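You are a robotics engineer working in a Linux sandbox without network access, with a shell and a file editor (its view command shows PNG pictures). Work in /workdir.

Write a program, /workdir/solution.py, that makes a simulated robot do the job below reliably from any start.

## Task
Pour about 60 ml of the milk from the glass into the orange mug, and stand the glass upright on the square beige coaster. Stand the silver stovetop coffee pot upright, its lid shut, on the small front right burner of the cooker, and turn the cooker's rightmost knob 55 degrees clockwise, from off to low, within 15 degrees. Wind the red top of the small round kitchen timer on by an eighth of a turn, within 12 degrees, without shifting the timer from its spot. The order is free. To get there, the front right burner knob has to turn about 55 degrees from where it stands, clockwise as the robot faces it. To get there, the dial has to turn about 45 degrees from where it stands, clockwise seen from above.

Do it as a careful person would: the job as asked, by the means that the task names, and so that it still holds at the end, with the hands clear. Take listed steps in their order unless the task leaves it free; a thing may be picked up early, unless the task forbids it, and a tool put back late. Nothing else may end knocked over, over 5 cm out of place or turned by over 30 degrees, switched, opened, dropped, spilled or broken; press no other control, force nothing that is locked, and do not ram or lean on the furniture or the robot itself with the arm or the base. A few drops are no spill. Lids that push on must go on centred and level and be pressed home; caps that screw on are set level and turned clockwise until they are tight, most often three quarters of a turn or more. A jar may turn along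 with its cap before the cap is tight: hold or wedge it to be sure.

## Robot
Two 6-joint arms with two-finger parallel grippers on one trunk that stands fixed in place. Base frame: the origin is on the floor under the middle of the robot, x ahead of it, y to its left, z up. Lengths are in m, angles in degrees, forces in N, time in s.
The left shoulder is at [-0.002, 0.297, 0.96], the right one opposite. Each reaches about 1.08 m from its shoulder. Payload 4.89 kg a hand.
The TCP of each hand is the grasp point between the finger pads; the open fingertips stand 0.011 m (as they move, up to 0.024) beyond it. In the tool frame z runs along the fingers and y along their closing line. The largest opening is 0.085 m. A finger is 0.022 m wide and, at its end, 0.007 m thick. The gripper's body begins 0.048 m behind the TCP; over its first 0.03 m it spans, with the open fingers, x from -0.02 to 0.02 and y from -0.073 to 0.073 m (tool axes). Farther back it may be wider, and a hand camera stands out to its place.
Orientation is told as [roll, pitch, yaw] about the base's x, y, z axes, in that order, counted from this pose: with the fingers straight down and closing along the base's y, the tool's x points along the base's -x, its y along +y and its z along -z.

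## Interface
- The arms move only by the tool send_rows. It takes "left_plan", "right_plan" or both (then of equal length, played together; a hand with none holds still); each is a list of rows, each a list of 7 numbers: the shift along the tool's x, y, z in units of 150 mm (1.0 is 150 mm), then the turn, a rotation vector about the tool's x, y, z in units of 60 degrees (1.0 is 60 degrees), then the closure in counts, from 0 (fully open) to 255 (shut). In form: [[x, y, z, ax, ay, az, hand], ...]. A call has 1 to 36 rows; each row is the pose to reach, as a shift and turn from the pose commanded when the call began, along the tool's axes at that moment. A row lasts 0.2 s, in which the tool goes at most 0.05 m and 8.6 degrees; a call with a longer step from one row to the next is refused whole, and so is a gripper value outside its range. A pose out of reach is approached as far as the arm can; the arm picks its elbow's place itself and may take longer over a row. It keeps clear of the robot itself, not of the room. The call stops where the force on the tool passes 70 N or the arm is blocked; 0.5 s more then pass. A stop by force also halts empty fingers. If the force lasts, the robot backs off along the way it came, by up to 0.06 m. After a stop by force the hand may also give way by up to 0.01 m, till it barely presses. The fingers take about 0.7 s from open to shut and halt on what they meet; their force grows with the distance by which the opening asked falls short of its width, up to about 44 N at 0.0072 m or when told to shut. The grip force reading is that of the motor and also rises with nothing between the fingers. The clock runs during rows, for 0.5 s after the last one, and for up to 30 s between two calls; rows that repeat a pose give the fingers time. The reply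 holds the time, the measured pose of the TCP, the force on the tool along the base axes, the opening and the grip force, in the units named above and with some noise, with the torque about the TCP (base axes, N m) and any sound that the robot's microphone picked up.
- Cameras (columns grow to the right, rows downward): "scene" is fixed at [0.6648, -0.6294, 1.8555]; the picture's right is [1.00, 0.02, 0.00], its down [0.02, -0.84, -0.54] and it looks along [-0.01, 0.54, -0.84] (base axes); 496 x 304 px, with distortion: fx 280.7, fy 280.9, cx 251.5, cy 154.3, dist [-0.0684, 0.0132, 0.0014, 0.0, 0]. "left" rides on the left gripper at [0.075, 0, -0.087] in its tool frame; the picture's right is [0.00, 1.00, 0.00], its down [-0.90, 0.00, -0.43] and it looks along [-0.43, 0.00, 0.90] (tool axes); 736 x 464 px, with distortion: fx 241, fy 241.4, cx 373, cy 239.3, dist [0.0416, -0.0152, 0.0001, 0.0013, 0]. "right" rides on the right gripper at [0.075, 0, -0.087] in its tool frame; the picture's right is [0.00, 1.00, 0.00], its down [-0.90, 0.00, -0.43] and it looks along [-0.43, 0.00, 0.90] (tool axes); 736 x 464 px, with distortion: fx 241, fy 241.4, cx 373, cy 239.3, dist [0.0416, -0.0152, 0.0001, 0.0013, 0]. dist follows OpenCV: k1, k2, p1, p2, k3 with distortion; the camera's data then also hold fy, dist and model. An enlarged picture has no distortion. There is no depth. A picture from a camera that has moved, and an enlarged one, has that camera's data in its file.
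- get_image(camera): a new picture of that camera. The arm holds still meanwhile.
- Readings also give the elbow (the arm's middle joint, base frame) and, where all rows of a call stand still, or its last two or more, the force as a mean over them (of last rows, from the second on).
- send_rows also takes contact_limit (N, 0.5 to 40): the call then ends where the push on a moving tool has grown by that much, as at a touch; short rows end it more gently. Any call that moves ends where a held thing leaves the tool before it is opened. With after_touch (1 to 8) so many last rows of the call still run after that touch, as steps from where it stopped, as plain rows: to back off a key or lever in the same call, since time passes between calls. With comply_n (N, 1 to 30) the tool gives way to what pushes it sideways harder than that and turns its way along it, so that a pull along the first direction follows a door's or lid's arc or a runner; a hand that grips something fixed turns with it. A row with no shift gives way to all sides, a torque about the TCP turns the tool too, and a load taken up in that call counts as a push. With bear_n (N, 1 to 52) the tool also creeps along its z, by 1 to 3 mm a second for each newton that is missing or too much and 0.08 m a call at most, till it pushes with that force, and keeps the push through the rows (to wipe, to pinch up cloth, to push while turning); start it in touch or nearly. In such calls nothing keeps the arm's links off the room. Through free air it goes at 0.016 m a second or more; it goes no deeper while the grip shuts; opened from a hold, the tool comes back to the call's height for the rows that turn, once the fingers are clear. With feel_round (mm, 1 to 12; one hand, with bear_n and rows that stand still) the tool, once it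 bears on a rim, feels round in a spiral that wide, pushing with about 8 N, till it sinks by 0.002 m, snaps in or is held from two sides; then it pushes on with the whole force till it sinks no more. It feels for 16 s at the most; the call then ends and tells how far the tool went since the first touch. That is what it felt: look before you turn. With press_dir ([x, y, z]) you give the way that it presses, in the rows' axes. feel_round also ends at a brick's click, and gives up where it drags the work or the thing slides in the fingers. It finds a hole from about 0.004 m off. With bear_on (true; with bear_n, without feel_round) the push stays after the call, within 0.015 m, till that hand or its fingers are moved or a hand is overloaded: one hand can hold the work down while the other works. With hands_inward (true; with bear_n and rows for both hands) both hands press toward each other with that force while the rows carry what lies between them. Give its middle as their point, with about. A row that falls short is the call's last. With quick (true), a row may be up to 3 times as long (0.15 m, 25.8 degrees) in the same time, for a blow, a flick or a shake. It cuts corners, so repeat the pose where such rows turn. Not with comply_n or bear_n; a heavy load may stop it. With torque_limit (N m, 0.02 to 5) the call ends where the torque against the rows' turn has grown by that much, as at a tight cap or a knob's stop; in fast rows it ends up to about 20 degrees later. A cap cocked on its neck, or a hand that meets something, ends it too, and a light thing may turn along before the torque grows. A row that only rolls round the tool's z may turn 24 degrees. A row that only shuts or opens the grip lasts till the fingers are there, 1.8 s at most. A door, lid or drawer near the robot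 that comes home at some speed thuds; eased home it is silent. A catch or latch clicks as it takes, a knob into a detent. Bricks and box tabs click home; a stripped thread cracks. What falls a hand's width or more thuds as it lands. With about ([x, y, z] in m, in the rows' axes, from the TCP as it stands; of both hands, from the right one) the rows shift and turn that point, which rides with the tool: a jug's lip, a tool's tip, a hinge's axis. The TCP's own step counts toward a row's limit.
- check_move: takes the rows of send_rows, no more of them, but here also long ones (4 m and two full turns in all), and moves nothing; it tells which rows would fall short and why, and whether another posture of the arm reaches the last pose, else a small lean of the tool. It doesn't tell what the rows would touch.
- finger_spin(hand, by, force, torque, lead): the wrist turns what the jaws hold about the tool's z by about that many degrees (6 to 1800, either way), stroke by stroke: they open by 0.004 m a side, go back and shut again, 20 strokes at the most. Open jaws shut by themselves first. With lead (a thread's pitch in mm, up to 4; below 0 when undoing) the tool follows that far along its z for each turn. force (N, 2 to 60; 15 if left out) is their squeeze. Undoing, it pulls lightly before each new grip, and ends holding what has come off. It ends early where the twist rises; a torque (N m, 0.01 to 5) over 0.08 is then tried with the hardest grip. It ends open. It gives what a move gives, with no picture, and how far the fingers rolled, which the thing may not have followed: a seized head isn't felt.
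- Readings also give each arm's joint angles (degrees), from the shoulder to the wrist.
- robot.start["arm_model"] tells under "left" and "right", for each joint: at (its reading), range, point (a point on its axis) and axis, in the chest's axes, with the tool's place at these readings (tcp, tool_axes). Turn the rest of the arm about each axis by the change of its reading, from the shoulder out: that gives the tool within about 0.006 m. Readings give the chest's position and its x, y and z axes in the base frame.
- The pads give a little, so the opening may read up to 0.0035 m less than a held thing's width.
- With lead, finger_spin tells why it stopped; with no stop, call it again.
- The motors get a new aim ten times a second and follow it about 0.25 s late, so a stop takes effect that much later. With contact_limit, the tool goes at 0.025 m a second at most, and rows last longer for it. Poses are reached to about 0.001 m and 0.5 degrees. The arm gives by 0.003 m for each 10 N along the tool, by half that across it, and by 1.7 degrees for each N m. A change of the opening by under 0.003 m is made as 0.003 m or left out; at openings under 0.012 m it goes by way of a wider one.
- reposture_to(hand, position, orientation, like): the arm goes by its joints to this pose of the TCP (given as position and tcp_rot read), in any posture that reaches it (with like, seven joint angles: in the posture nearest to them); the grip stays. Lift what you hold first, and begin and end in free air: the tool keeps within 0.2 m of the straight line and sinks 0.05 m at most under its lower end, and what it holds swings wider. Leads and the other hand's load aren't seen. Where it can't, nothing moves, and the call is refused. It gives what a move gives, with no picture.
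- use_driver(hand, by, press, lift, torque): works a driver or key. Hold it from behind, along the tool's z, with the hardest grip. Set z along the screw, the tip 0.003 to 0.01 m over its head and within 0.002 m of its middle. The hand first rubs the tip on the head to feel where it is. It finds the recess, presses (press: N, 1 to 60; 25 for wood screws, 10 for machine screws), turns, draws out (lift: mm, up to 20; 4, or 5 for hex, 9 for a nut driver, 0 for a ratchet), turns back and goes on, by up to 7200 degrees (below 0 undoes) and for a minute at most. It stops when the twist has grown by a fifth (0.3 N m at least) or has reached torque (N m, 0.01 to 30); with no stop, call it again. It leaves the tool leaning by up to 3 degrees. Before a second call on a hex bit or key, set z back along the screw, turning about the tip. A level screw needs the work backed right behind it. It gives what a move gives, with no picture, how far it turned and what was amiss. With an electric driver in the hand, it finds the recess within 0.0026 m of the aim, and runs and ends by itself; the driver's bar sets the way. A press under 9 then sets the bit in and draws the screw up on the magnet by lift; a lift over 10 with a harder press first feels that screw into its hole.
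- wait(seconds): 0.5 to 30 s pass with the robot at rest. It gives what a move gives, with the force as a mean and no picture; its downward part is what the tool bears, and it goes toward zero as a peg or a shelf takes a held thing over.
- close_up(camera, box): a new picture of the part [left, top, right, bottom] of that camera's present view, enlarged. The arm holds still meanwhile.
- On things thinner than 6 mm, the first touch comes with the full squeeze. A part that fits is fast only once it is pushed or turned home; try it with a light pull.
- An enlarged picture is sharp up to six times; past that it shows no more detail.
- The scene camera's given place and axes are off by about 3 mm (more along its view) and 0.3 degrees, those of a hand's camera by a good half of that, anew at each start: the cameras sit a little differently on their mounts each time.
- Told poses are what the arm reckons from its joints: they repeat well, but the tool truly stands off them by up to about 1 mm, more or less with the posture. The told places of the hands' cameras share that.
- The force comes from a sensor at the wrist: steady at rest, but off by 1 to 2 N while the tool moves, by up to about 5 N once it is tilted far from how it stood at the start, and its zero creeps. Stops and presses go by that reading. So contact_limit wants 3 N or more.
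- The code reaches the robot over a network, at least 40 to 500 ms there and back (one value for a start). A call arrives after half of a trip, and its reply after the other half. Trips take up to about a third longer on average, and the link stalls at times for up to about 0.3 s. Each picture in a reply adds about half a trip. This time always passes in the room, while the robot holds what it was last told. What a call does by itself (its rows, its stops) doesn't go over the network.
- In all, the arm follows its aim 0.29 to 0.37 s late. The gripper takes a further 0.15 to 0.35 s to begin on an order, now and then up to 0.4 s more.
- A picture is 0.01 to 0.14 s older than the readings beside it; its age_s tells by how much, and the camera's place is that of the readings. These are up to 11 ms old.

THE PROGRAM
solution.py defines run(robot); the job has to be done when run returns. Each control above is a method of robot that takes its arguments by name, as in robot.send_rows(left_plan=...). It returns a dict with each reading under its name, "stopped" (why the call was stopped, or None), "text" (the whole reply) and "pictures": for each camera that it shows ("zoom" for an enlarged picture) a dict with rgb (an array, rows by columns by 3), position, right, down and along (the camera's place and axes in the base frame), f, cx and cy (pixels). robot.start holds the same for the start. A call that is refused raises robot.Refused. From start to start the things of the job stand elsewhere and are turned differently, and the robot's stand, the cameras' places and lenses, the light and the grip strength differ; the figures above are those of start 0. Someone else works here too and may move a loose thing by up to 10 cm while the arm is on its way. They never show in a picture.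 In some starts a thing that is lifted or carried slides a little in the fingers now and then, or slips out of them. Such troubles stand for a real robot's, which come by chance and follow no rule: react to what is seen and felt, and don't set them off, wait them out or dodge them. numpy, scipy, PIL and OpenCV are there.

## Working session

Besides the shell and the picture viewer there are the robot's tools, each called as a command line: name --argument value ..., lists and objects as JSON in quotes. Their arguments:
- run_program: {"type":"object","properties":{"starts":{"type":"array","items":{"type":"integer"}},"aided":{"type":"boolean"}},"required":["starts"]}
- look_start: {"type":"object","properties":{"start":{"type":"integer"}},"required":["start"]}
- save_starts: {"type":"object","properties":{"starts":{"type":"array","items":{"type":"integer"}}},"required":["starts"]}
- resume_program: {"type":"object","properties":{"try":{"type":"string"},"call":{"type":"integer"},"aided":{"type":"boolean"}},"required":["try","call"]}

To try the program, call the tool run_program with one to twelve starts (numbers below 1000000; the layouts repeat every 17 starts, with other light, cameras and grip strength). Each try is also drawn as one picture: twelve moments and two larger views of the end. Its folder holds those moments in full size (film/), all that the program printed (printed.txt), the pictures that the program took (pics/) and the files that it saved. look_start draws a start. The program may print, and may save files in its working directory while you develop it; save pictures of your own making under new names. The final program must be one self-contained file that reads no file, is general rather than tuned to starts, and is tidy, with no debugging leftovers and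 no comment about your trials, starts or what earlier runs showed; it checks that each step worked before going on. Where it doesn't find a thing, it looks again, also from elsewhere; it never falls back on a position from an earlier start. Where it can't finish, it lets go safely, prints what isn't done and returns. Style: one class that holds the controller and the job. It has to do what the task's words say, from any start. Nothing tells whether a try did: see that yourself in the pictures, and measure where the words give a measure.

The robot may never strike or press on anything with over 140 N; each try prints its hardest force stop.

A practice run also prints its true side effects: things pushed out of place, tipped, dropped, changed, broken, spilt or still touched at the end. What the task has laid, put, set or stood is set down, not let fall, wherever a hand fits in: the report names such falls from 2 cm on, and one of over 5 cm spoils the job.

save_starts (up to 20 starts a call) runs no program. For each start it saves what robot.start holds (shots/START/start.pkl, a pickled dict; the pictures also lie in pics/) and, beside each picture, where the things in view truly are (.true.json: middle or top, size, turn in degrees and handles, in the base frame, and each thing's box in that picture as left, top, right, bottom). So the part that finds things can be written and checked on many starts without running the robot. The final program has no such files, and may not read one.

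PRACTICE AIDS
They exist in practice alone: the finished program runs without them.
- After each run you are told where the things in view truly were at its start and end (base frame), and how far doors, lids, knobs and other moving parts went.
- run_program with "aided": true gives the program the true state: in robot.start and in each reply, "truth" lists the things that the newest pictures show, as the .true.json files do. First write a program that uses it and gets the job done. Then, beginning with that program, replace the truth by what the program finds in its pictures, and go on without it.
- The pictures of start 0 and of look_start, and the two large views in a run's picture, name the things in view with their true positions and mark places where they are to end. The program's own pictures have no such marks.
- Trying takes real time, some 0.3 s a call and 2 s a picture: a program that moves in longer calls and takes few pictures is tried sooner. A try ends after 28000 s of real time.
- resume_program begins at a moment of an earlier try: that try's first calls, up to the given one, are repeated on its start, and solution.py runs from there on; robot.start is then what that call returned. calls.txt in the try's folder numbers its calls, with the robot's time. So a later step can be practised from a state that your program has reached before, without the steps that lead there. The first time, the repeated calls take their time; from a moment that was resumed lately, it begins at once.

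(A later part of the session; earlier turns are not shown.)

run_program --starts '[42,44,47,48,53,54,58,60,62,67]' --aided true

```text
start 42: the program ran to its end; ended at 232 s after 164 calls; force stops 0; side effects: none; picture: runs/013_start42/film.png
truly, at the start (base frame, m): milk glass middle [0.801, -0.211, 0.96], turned -50.0 degrees; mug middle [0.871, -0.048, 0.958], turned -173.0 degrees; coaster middle [0.555, -0.429, 0.913], turned 51.0 degrees; stovetop coffee pot middle [0.673, 0.05, 0.985], turned 108.0 degrees; front right burner top [0.595, 0.33, 0.928], turned -90.0 degrees; front right burner knob middle [0.955, 0.21, 1.05], turned to 0.0 degrees (shut 0.0, open 165.0); dial middle [0.53, -0.089, 0.958], turned to 0.0 degrees (shut 0.0, open 355.0); kitchen timer middle [0.53, -0.089, 0.927], turned -151.0 degrees; stovetop coffee pot lid middle [0.681, 0.032, 1.065], turned to -0.0 degrees (shut 0.0, open 105.0); carrot end middle [0.514, -0.699, 0.925], turned 180.0 degrees; scrap dish middle [0.53, -0.7, 0.931], turned -180.0 degrees; celery end middle [0.539, -0.687, 0.924], turned -180.0 degrees; lemon rind middle [0.536, -0.712, 0.924], turned -178.0 degrees
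truly, at the end (base frame, m): milk glass middle [0.555, -0.431, 0.967], turned -84.0 degrees; mug middle [0.871, -0.048, 0.958], turned -173.0 degrees; coaster middle [0.555, -0.429, 0.913], turned 51.0 degrees; stovetop coffee pot middle [0.595, 0.348, 1.003], turned 97.0 degrees; front right burner top [0.595, 0.33, 0.928], turned -90.0 degrees; front right burner knob middle [0.955, 0.21, 1.05], turned to 55.8 degrees (shut 0.0, open 165.0); dial middle [0.531, -0.089, 0.958], turned to 44.6 degrees (shut 0.0, open 355.0); kitchen timer middle [0.531, -0.089, 0.927], turned -152.0 degrees; stovetop coffee pot lid middle [0.599, 0.329, 1.083], turned to -0.0 degrees (shut 0.0, open 105.0)
truly, parts that move: front right burner knob turns from 0 (shut) to 165 (open) degrees: 0 at the start, 0 to 55.8 on the way, 55.8 at the end; dial turns from 0 (shut) to 355 (open) degrees: 0 at the start, 0 to 45.6 on the way, 44.6 at the end; stovetop coffee pot lid turns from 0 (shut) to 105 (open) degrees: -0 at the start, -0 to -0 on the way, -0 at the end; pan cabinet drawer slides from 0 (shut) to 404 (open) mm: 0 at the start, 0 to 0 on the way, 0 at the end; back right burner knob turns from 0 (shut) to 165 (open) degrees: 0 at the start, 0 to 0 on the way, 0 at the end; oven knob turns from 0 (shut) to 240 (open) degrees: 0 at the start, 0 to 0 on the way, 0 at the end; cloves shaker flap turns from 0 (shut) to 130 (open) degrees: -0 at the start, -0 to -0 on the way, -0 at the end; dill shaker flap turns from 0 (shut) to 130 (open) degrees: -0 at the start, -0 to -0 on the way, -0 at the end
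pour az 24 gamma 70 lift 11 onset 57.6 end 73.9 milk 106.9 -> [106.9 106.9 103.7 106.9 106.9] N []
pour az 24 gamma -70 lift 25 onset 57.6 end 73.9 milk 106.9 -> [106.9 106.9 103.7 106.9 106.9 106.1] N [3.63 3.63]
pour az 34 gamma 70 lift 24 onset 57.6 end 73.9 milk 106.9 -> [106.9 106.9 103.7 106.9 106.9 106.1] N []
pour az 24 gamma -70 lift 23 onset 57.6 end 73.9 milk 106.9 -> [48.2] N [3.62 3.59 2.27 2.25]
poured 58.7 of 107 knob 55 wound 46 t 231
The job is done.

start 44: the program ran to its end; ended at 210 s after 139 calls; force stops 0; side effects: none; picture: runs/013_start44/film.png
truly, at the start (base frame, m): milk glass middle [0.722, -0.254, 0.96], turned -16.0 degrees; mug middle [0.727, 0.042, 0.958], turned 120.0 degrees; coaster middle [0.568, -0.451, 0.913], turned -141.0 degrees; stovetop coffee pot middle [0.49, 0.061, 0.985], turned -125.0 degrees; front right burner top [0.545, 0.33, 0.928], turned -90.0 degrees; front right burner knob middle [0.905, 0.21, 1.05], turned to 0.0 degrees (shut 0.0, open 165.0); dial middle [0.453, -0.107, 0.958], turned to 0.0 degrees (shut 0.0, open 355.0); kitchen timer middle [0.453, -0.107, 0.927], turned 11.0 degrees; stovetop coffee pot lid middle [0.5, 0.078, 1.065], turned to -0.0 degrees (shut 0.0, open 105.0)
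truly, at the end (base frame, m): milk glass middle [0.571, -0.455, 0.967], turned -30.0 degrees; mug middle [0.727, 0.042, 0.958], turned 120.0 degrees; coaster middle [0.568, -0.451, 0.913], turned -141.0 degrees; stovetop coffee pot middle [0.554, 0.31, 1.003], turned -69.0 degrees; front right burner top [0.545, 0.33, 0.928], turned -90.0 degrees; front right burner knob middle [0.905, 0.21, 1.05], turned to 55.8 degrees (shut 0.0, open 165.0); dial middle [0.454, -0.107, 0.958], turned to 45.7 degrees (shut 0.0, open 355.0); kitchen timer middle [0.454, -0.107, 0.927], turned 11.0 degrees; stovetop coffee pot lid middle [0.546, 0.327, 1.083], turned to -0.0 degrees (shut 0.0, open 105.0)
truly, parts that move: front right burner knob turns from 0 (shut) to 165 (open) degrees: 0 at the start, 0 to 55.8 on the way, 55.8 at the end; dial turns from 0 (shut) to 355 (open) degrees: 0 at the start, 0 to 46.8 on the way, 45.7 at the end; stovetop coffee pot lid turns from 0 (shut) to 105 (open) degrees: -0 at the start, -0 to -0 on the way, -0 at the end; back right burner knob turns from 0 (shut) to 165 (open) degrees: 0 at the start, 0 to 0 on the way, 0 at the end; oven knob turns from 0 (shut) to 240 (open) degrees: 0 at the start, 0 to 0 on the way, 0 at the end; pan cabinet drawer slides from 0 (shut) to 404 (open) mm: 0 at the start, 0 to 0 on the way, 0 at the end
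pour az 43 gamma 50 lift 13 onset 55.6 end 71.5 milk 116.2 -> [56.4] N [5.01 5.04 4.35 4.39]
poured 60.9 of 116 knob 54 wound 46 t 208
The job is done.

start 47: the program ran to its end; ended at 200 s after 143 calls; force stops 0; side effects: none; picture: runs/013_start47/film.png
truly, at the start (base frame, m): milk glass middle [0.937, -0.307, 0.96], turned -94.0 degrees; mug middle [0.977, -0.105, 0.958], turned -72.0 degrees; coaster middle [0.823, -0.326, 0.913], turned -37.0 degrees; stovetop coffee pot middle [0.816, -0.02, 0.985], turned -70.0 degrees; front right burner top [0.645, 0.28, 0.928], turned -90.0 degrees; front right burner knob middle [1.005, 0.16, 1.05], turned to 0.0 degrees (shut 0.0, open 165.0); dial middle [0.607, -0.059, 0.958], turned to 0.0 degrees (shut 0.0, open 355.0); kitchen timer middle [0.607, -0.059, 0.927], turned 2.0 degrees
truly, at the end (base frame, m): milk glass middle [0.816, -0.324, 0.967], turned -95.0 degrees; mug middle [0.977, -0.105, 0.958], turned -72.0 degrees; coaster middle [0.823, -0.326, 0.913], turned -37.0 degrees; stovetop coffee pot middle [0.656, 0.264, 1.003], turned -52.0 degrees; front right burner top [0.645, 0.28, 0.928], turned -90.0 degrees; front right burner knob middle [1.005, 0.16, 1.05], turned to 49.6 degrees (shut 0.0, open 165.0); dial middle [0.609, -0.057, 0.958], turned to 45.7 degrees (shut 0.0, open 355.0); kitchen timer middle [0.609, -0.057, 0.927], turned 2.0 degrees; stovetop coffee pot lid middle [0.643, 0.278, 1.083], turned to -0.0 degrees (shut 0.0, open 105.0)
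truly, parts that move: front right burner knob turns from 0 (shut) to 165 (open) degrees: 0 at the start, 0 to 55.2 on the way, 49.6 at the end; dial turns from 0 (shut) to 355 (open) degrees: 0 at the start, 0 to 46.9 on the way, 45.7 at the end; stovetop coffee pot lid turns from 0 (shut) to 105 (open) degrees: -0 at the start, -0 to -0 on the way, -0 at the end; back right burner knob turns from 0 (shut) to 165 (open) degrees: 0 at the start, 0 to 0 on the way, 0 at the end; pan cabinet drawer slides from 0 (shut) to 404 (open) mm: 0 at the start, 0 to 0 on the way, 0 at the end; oven knob turns from 0 (shut) to 240 (open) degrees: 0 at the start, 0 to 0 on the way, 0 at the end; nutmeg shaker flap turns from 0 (shut) to 130 (open) degrees: -0 at the start, -0 to -0 on the way, -0 at the end; cloves shaker flap turns from 0 (shut) to 130 (open) degrees: -0 at the start, -0 to -0 on the way, -0 at the end
pour az 20 gamma 80 lift 26 onset 51.7 end 67.8 milk 131.8 -> [] N [11.63 11.62 11.84 11.81]
poured 54.8 of 132 knob 49 wound 46 t 199
The job is done.

start 48: the program ran to its end; ended at 249 s after 145 calls; force stops 0; side effects: none; picture: runs/013_start48/film.png
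truly, at the start (base frame, m): milk glass middle [0.807, -0.203, 0.96], turned -103.0 degrees; mug middle [0.825, -0.038, 0.958], turned 155.0 degrees; coaster middle [0.496, -0.386, 0.913], turned 3.0 degrees; stovetop coffee pot middle [0.661, 0.033, 0.985], turned 5.0 degrees; front right burner top [0.595, 0.28, 0.928], turned -90.0 degrees; front right burner knob middle [0.955, 0.16, 1.05], turned to 0.0 degrees (shut 0.0, open 165.0); dial middle [0.533, -0.137, 0.958], turned to 0.0 degrees (shut 0.0, open 355.0); kitchen timer middle [0.533, -0.137, 0.927], turned 119.0 degrees; stovetop coffee pot lid middle [0.642, 0.029, 1.065], turned to -0.0 degrees (shut 0.0, open 105.0)
truly, at the end (base frame, m): milk glass middle [0.494, -0.382, 0.967], turned -137.0 degrees; mug middle [0.825, -0.038, 0.958], turned 155.0 degrees; coaster middle [0.496, -0.386, 0.913], turned 3.0 degrees; stovetop coffee pot middle [0.614, 0.287, 1.003], turned 9.0 degrees; front right burner top [0.595, 0.28, 0.928], turned -90.0 degrees; front right burner knob middle [0.955, 0.16, 1.05], turned to 56.0 degrees (shut 0.0, open 165.0); dial middle [0.534, -0.135, 0.958], turned to 44.8 degrees (shut 0.0, open 355.0); kitchen timer middle [0.534, -0.135, 0.927], turned 119.0 degrees; stovetop coffee pot lid middle [0.595, 0.283, 1.083], turned to -0.0 degrees (shut 0.0, open 105.0)
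truly, parts that move: front right burner knob turns from 0 (shut) to 165 (open) degrees: 0 at the start, 0 to 56 on the way, 56 at the end; dial turns from 0 (shut) to 355 (open) degrees: 0 at the start, 0 to 47.1 on the way, 44.8 at the end; stovetop coffee pot lid turns from 0 (shut) to 105 (open) degrees: -0 at the start, -0 to -0 on the way, -0 at the end; pan cabinet drawer slides from 0 (shut) to 404 (open) mm: 0 at the start, 0 to 0 on the way, 0 at the end; back right burner knob turns from 0 (shut) to 165 (open) degrees: 0 at the start, 0 to 0 on the way, 0 at the end; oven knob turns from 0 (shut) to 240 (open) degrees: 0 at the start, 0 to 0 on the way, 0 at the end
pour az 26 gamma 60 lift 14 onset 53.4 end 69.3 milk 125.2 -> [67.8] N [3.45 3.45 2.83 2.79]
poured 59.7 of 125 knob 56 wound 46 t 248
The job is done.

start 53: the program ran to its end; ended at 209 s after 134 calls; force stops 0; side effects: none; picture: runs/013_start53/film.png
truly, at the start (base frame, m): milk glass middle [0.869, -0.367, 0.96], turned 94.0 degrees; mug middle [0.716, -0.225, 0.958], turned -119.0 degrees; coaster middle [0.515, -0.363, 0.913], turned 155.0 degrees; stovetop coffee pot middle [0.589, 0.018, 0.985], turned 12.0 degrees; front right burner top [0.595, 0.28, 0.928], turned -90.0 degrees; front right burner knob middle [0.955, 0.16, 1.05], turned to 0.0 degrees (shut 0.0, open 165.0); dial middle [0.535, -0.135, 0.958], turned to 0.0 degrees (shut 0.0, open 355.0); kitchen timer middle [0.535, -0.135, 0.927], turned -35.0 degrees; stovetop coffee pot lid middle [0.57, 0.012, 1.065], turned to -0.0 degrees (shut 0.0, open 105.0)
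truly, at the end (base frame, m): milk glass middle [0.514, -0.361, 0.967], turned 74.0 degrees; mug middle [0.716, -0.225, 0.958], turned -119.0 degrees; coaster middle [0.515, -0.363, 0.913], turned 155.0 degrees; stovetop coffee pot middle [0.614, 0.289, 1.003], turned 15.0 degrees; front right burner top [0.595, 0.28, 0.928], turned -90.0 degrees; front right burner knob middle [0.955, 0.16, 1.05], turned to 55.9 degrees (shut 0.0, open 165.0); dial middle [0.535, -0.134, 0.958], turned to 45.8 degrees (shut 0.0, open 355.0); kitchen timer middle [0.535, -0.134, 0.927], turned -35.0 degrees; stovetop coffee pot lid middle [0.596, 0.283, 1.083], turned to -0.0 degrees (shut 0.0, open 105.0)
truly, parts that move: front right burner knob turns from 0 (shut) to 165 (open) degrees: 0 at the start, 0 to 55.9 on the way, 55.9 at the end; dial turns from 0 (shut) to 355 (open) degrees: 0 at the start, 0 to 46.9 on the way, 45.8 at the end; stovetop coffee pot lid turns from 0 (shut) to 105 (open) degrees: -0 at the start, -0 to -0 on the way, -0 at the end; pan cabinet drawer slides from 0 (shut) to 404 (open) mm: 0 at the start, 0 to 0 on the way, 0 at the end; back right burner knob turns from 0 (shut) to 165 (open) degrees: 0 at the start, 0 to 0 on the way, 0 at the end; oven knob turns from 0 (shut) to 240 (open) degrees: 0 at the start, 0 to 0 on the way, 0 at the end; pepper shaker flap turns from 0 (shut) to 130 (open) degrees: -0 at the start, -0 to -0 on the way, -0 at the end
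pour az 38 gamma 50 lift 23 onset 48.4 end 65.2 milk 143.5 -> [] N [ 0.58  0.56 -0.6  -0.59]
poured 58.8 of 143 knob 54 wound 46 t 207
The job is done.

start 54: the program ran to its end; ended at 200 s after 178 calls; force stops 0; side effects: none; picture: runs/013_start54/film.png
truly, at the start (base frame, m): milk glass middle [0.624, -0.113, 0.96], turned 28.0 degrees; mug middle [0.792, -0.163, 0.958], turned -17.0 degrees; coaster middle [0.448, -0.411, 0.913], turned 17.0 degrees; stovetop coffee pot middle [0.568, 0.049, 0.985], turned -149.0 degrees; front right burner top [0.545, 0.33, 0.928], turned -90.0 degrees; front right burner knob middle [0.905, 0.21, 1.05], turned to 0.0 degrees (shut 0.0, open 165.0); dial middle [0.471, -0.215, 0.958], turned to 0.0 degrees (shut 0.0, open 355.0); kitchen timer middle [0.471, -0.215, 0.927], turned -29.0 degrees; stovetop coffee pot lid middle [0.583, 0.061, 1.065], turned to -0.0 degrees (shut 0.0, open 105.0)
truly, at the end (base frame, m): milk glass middle [0.444, -0.413, 0.967], turned 8.0 degrees; mug middle [0.792, -0.163, 0.958], turned -17.0 degrees; coaster middle [0.448, -0.411, 0.913], turned 17.0 degrees; stovetop coffee pot middle [0.561, 0.318, 1.003], turned -32.0 degrees; front right burner top [0.545, 0.33, 0.928], turned -90.0 degrees; front right burner knob middle [0.905, 0.21, 1.05], turned to 49.6 degrees (shut 0.0, open 165.0); dial middle [0.472, -0.216, 0.958], turned to 46.2 degrees (shut 0.0, open 355.0); kitchen timer middle [0.472, -0.216, 0.927], turned -30.0 degrees; stovetop coffee pot lid middle [0.544, 0.327, 1.083], turned to -0.0 degrees (shut 0.0, open 105.0)
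truly, parts that move: front right burner knob turns from 0 (shut) to 165 (open) degrees: 0 at the start, 0 to 54.8 on the way, 49.6 at the end; dial turns from 0 (shut) to 355 (open) degrees: 0 at the start, 0 to 47.1 on the way, 46.2 at the end; stovetop coffee pot lid turns from 0 (shut) to 105 (open) degrees: -0 at the start, -0 to -0 on the way, -0 at the end; pan cabinet drawer slides from 0 (shut) to 404 (open) mm: 0 at the start, 0 to 0 on the way, 0 at the end; back right burner knob turns from 0 (shut) to 165 (open) degrees: 0 at the start, 0 to 0 on the way, 0 at the end; oven knob turns from 0 (shut) to 240 (open) degrees: 0 at the start, 0 to 0 on the way, 0 at the end
pour az 0 gamma -50 lift 12 onset 55.9 end 71.9 milk 114.6 -> [52.7] N [1.59 1.56 0.82 0.81]
poured 61.9 of 115 knob 49 wound 47 t 200
The job is done.

start 58: the program ran to its end; ended at 194 s after 139 calls; force stops 0; side effects: none; picture: runs/013_start58/film.png
truly, at the start (base frame, m): milk glass middle [0.812, -0.161, 0.96], turned -160.0 degrees; mug middle [0.842, 0.014, 0.958], turned 163.0 degrees; coaster middle [0.609, -0.267, 0.913], turned 180.0 degrees; stovetop coffee pot middle [0.677, 0.071, 0.985], turned 1.0 degrees; front right burner top [0.645, 0.33, 0.928], turned -90.0 degrees; front right burner knob middle [1.005, 0.21, 1.05], turned to 0.0 degrees (shut 0.0, open 165.0); dial middle [0.581, -0.129, 0.958], turned to 0.0 degrees (shut 0.0, open 355.0); kitchen timer middle [0.581, -0.129, 0.927], turned 101.0 degrees; stovetop coffee pot lid middle [0.658, 0.069, 1.065], turned to -0.0 degrees (shut 0.0, open 105.0)
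truly, at the end (base frame, m): milk glass middle [0.608, -0.273, 0.967], turned -165.0 degrees; mug middle [0.842, 0.014, 0.958], turned 163.0 degrees; coaster middle [0.609, -0.267, 0.913], turned 180.0 degrees; stovetop coffee pot middle [0.663, 0.334, 1.003], turned 17.0 degrees; front right burner top [0.645, 0.33, 0.928], turned -90.0 degrees; front right burner knob middle [1.005, 0.21, 1.05], turned to 55.5 degrees (shut 0.0, open 165.0); dial middle [0.581, -0.129, 0.958], turned to 46.3 degrees (shut 0.0, open 355.0); kitchen timer middle [0.581, -0.129, 0.927], turned 100.0 degrees; stovetop coffee pot lid middle [0.645, 0.327, 1.083], turned to -0.0 degrees (shut 0.0, open 105.0)
truly, parts that move: front right burner knob turns from 0 (shut) to 165 (open) degrees: 0 at the start, 0 to 55.7 on the way, 55.5 at the end; dial turns from 0 (shut) to 355 (open) degrees: 0 at the start, 0 to 47.4 on the way, 46.3 at the end; stovetop coffee pot lid turns from 0 (shut) to 105 (open) degrees: -0 at the start, -0 to -0 on the way, -0 at the end; pan cabinet drawer slides from 0 (shut) to 404 (open) mm: 0 at the start, 0 to 0 on the way, 0 at the end; back right burner knob turns from 0 (shut) to 165 (open) degrees: 0 at the start, 0 to 0 on the way, 0 at the end; oven knob turns from 0 (shut) to 240 (open) degrees: 0 at the start, 0 to 0 on the way, 0 at the end
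pour az 8 gamma -60 lift 31 onset 46.8 end 64.1 milk 148.6 -> [89.4] N [4.23 4.19 3.6  3.58]
poured 59.9 of 149 knob 55 wound 47 t 193
The job is done.

start 60: the program ran to its end; ended at 200 s after 167 calls; force stops 0; side effects: none; picture: runs/013_start60/film.png
truly, at the start (base frame, m): milk glass middle [0.689, -0.135, 0.96], turned 137.0 degrees; mug middle [0.869, 0.0, 0.958], turned 123.0 degrees; coaster middle [0.617, -0.39, 0.913], turned -17.0 degrees; stovetop coffee pot middle [0.695, 0.083, 0.985], turned 149.0 degrees; front right burner top [0.645, 0.33, 0.928], turned -90.0 degrees; front right burner knob middle [1.005, 0.21, 1.05], turned to 0.0 degrees (shut 0.0, open 165.0); dial middle [0.573, -0.145, 0.958], turned to 0.0 degrees (shut 0.0, open 355.0); kitchen timer middle [0.573, -0.145, 0.927], turned -173.0 degrees; stovetop coffee pot lid middle [0.712, 0.074, 1.065], turned to -0.0 degrees (shut 0.0, open 105.0); salt shaker middle [0.8, -0.4, 0.944], turned 90.0 degrees
truly, at the end (base frame, m): milk glass middle [0.617, -0.388, 0.967], turned 103.0 degrees; mug middle [0.869, 0.0, 0.958], turned 123.0 degrees; coaster middle [0.617, -0.39, 0.913], turned -17.0 degrees; stovetop coffee pot middle [0.662, 0.344, 1.003], turned 34.0 degrees; front right burner top [0.645, 0.33, 0.928], turned -90.0 degrees; front right burner knob middle [1.005, 0.21, 1.05], turned to 56.0 degrees (shut 0.0, open 165.0); dial middle [0.574, -0.145, 0.958], turned to 45.6 degrees (shut 0.0, open 355.0); kitchen timer middle [0.574, -0.145, 0.927], turned -173.0 degrees; stovetop coffee pot lid middle [0.648, 0.332, 1.083], turned to -0.0 degrees (shut 0.0, open 105.0)
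truly, parts that move: front right burner knob turns from 0 (shut) to 165 (open) degrees: 0 at the start, 0 to 56 on the way, 56 at the end; dial turns from 0 (shut) to 355 (open) degrees: 0 at the start, 0 to 46.6 on the way, 45.6 at the end; stovetop coffee pot lid turns from 0 (shut) to 105 (open) degrees: -0 at the start, -0 to -0 on the way, -0 at the end; back right burner knob turns from 0 (shut) to 165 (open) degrees: 0 at the start, 0 to 0 on the way, 0 at the end; pan cabinet drawer slides from 0 (shut) to 404 (open) mm: 0 at the start, 0 to 0 on the way, 0 at the end; oven knob turns from 0 (shut) to 240 (open) degrees: 0 at the start, 0 to 0 on the way, 0 at the end
pour az 36 gamma 70 lift 31 onset 48.0 end 65.0 milk 144.8 -> [] N [-0.74 -0.71 -1.28 -1.32]
poured 55.3 of 145 knob 56 wound 46 t 200
The job is done.

start 62: the program ran to its end; ended at 248 s after 143 calls; force stops 0; side effects: none; picture: runs/013_start62/film.png
truly, at the start (base frame, m): milk glass middle [0.742, -0.479, 0.96], turned -91.0 degrees; mug middle [0.936, -0.18, 0.958], turned 173.0 degrees; coaster middle [0.677, -0.318, 0.913], turned -23.0 degrees; stovetop coffee pot middle [0.866, 0.034, 0.985], turned 13.0 degrees; front right burner top [0.645, 0.28, 0.928], turned -90.0 degrees; front right burner knob middle [1.005, 0.16, 1.05], turned to 0.0 degrees (shut 0.0, open 165.0); dial middle [0.623, -0.006, 0.958], turned to 0.0 degrees (shut 0.0, open 355.0); kitchen timer middle [0.623, -0.006, 0.927], turned -60.0 degrees
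truly, at the end (base frame, m): milk glass middle [0.676, -0.318, 0.967], turned -74.0 degrees; mug middle [0.936, -0.18, 0.958], turned 173.0 degrees; coaster middle [0.677, -0.318, 0.913], turned -23.0 degrees; stovetop coffee pot middle [0.661, 0.288, 1.003], turned 26.0 degrees; front right burner top [0.645, 0.28, 0.928], turned -90.0 degrees; front right burner knob middle [1.005, 0.16, 1.05], turned to 56.2 degrees (shut 0.0, open 165.0); dial middle [0.623, -0.006, 0.958], turned to 45.2 degrees (shut 0.0, open 355.0); kitchen timer middle [0.623, -0.006, 0.927], turned -60.0 degrees; stovetop coffee pot lid middle [0.644, 0.278, 1.083], turned to -0.0 degrees (shut 0.0, open 105.0)
truly, parts that move: front right burner knob turns from 0 (shut) to 165 (open) degrees: 0 at the start, 0 to 56.2 on the way, 56.2 at the end; dial turns from 0 (shut) to 355 (open) degrees: 0 at the start, 0 to 46.6 on the way, 45.2 at the end; stovetop coffee pot lid turns from 0 (shut) to 105 (open) degrees: -0 at the start, -0 to -0 on the way, -0 at the end; back right burner knob turns from 0 (shut) to 165 (open) degrees: 0 at the start, 0 to 0 on the way, 0 at the end; pan cabinet drawer slides from 0 (shut) to 404 (open) mm: 0 at the start, 0 to 0 on the way, 0 at the end; oven knob turns from 0 (shut) to 240 (open) degrees: 0 at the start, 0 to 0 on the way, 0 at the end; nutmeg shaker flap turns from 0 (shut) to 130 (open) degrees: -0 at the start, -0 to -0 on the way, -0 at the end; cloves shaker flap turns from 0 (shut) to 130 (open) degrees: -0 at the start, -0 to -0 on the way, -0 at the end
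pour az 15 gamma 70 lift 16 onset 50.0 end 66.4 milk 138.0 -> [80.8] N [3.42 3.46 2.31 2.32]
poured 57.2 of 138 knob 55 wound 46 t 246
The job is done.

start 67: the program ran to its end; ended at 182 s after 136 calls; force stops 0; side effects: none; picture: runs/013_start67/film.png
truly, at the start (base frame, m): milk glass middle [0.755, -0.182, 0.96], turned 35.0 degrees; mug middle [0.902, -0.068, 0.958], turned 37.0 degrees; coaster middle [0.668, -0.407, 0.913], turned -136.0 degrees; stovetop coffee pot middle [0.672, 0.026, 0.985], turned 156.0 degrees; front right burner top [0.645, 0.28, 0.928], turned -90.0 degrees; front right burner knob middle [1.005, 0.16, 1.05], turned to 0.0 degrees (shut 0.0, open 165.0); dial middle [0.615, -0.275, 0.958], turned to 0.0 degrees (shut 0.0, open 355.0); kitchen timer middle [0.615, -0.275, 0.927], turned 163.0 degrees; stovetop coffee pot lid middle [0.69, 0.019, 1.065], turned to -0.0 degrees (shut 0.0, open 105.0)
truly, at the end (base frame, m): milk glass middle [0.67, -0.406, 0.967], turned 44.0 degrees; mug middle [0.902, -0.068, 0.958], turned 37.0 degrees; coaster middle [0.668, -0.407, 0.913], turned -136.0 degrees; stovetop coffee pot middle [0.633, 0.293, 1.003], turned 143.0 degrees; front right burner top [0.645, 0.28, 0.928], turned -90.0 degrees; front right burner knob middle [1.005, 0.16, 1.05], turned to 55.6 degrees (shut 0.0, open 165.0); dial middle [0.614, -0.275, 0.958], turned to 45.1 degrees (shut 0.0, open 355.0); kitchen timer middle [0.614, -0.275, 0.927], turned 162.0 degrees; stovetop coffee pot lid middle [0.649, 0.283, 1.083], turned to -0.0 degrees (shut 0.0, open 105.0)
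truly, parts that move: front right burner knob turns from 0 (shut) to 165 (open) degrees: 0 at the start, 0 to 55.6 on the way, 55.6 at the end; dial turns from 0 (shut) to 355 (open) degrees: 0 at the start, 0 to 46.3 on the way, 45.1 at the end; stovetop coffee pot lid turns from 0 (shut) to 105 (open) degrees: -0 at the start, -0 to -0 on the way, -0 at the end; pan cabinet drawer slides from 0 (shut) to 404 (open) mm: 0 at the start, 0 to 0 on the way, 0 at the end; back right burner knob turns from 0 (shut) to 165 (open) degrees: 0 at the start, 0 to 0 on the way, 0 at the end; oven knob turns from 0 (shut) to 240 (open) degrees: 0 at the start, 0 to 0 on the way, 0 at the end; dill shaker flap turns from 0 (shut) to 130 (open) degrees: -0 at the start, -0 to -0 on the way, -0 at the end
pour az 23 gamma 60 lift 17 onset 48.0 end 65.0 milk 144.8 -> [87.9] N [3.52 3.53 3.52 3.52]
poured 58.5 of 145 knob 56 wound 46 t 181
The job is done.
```

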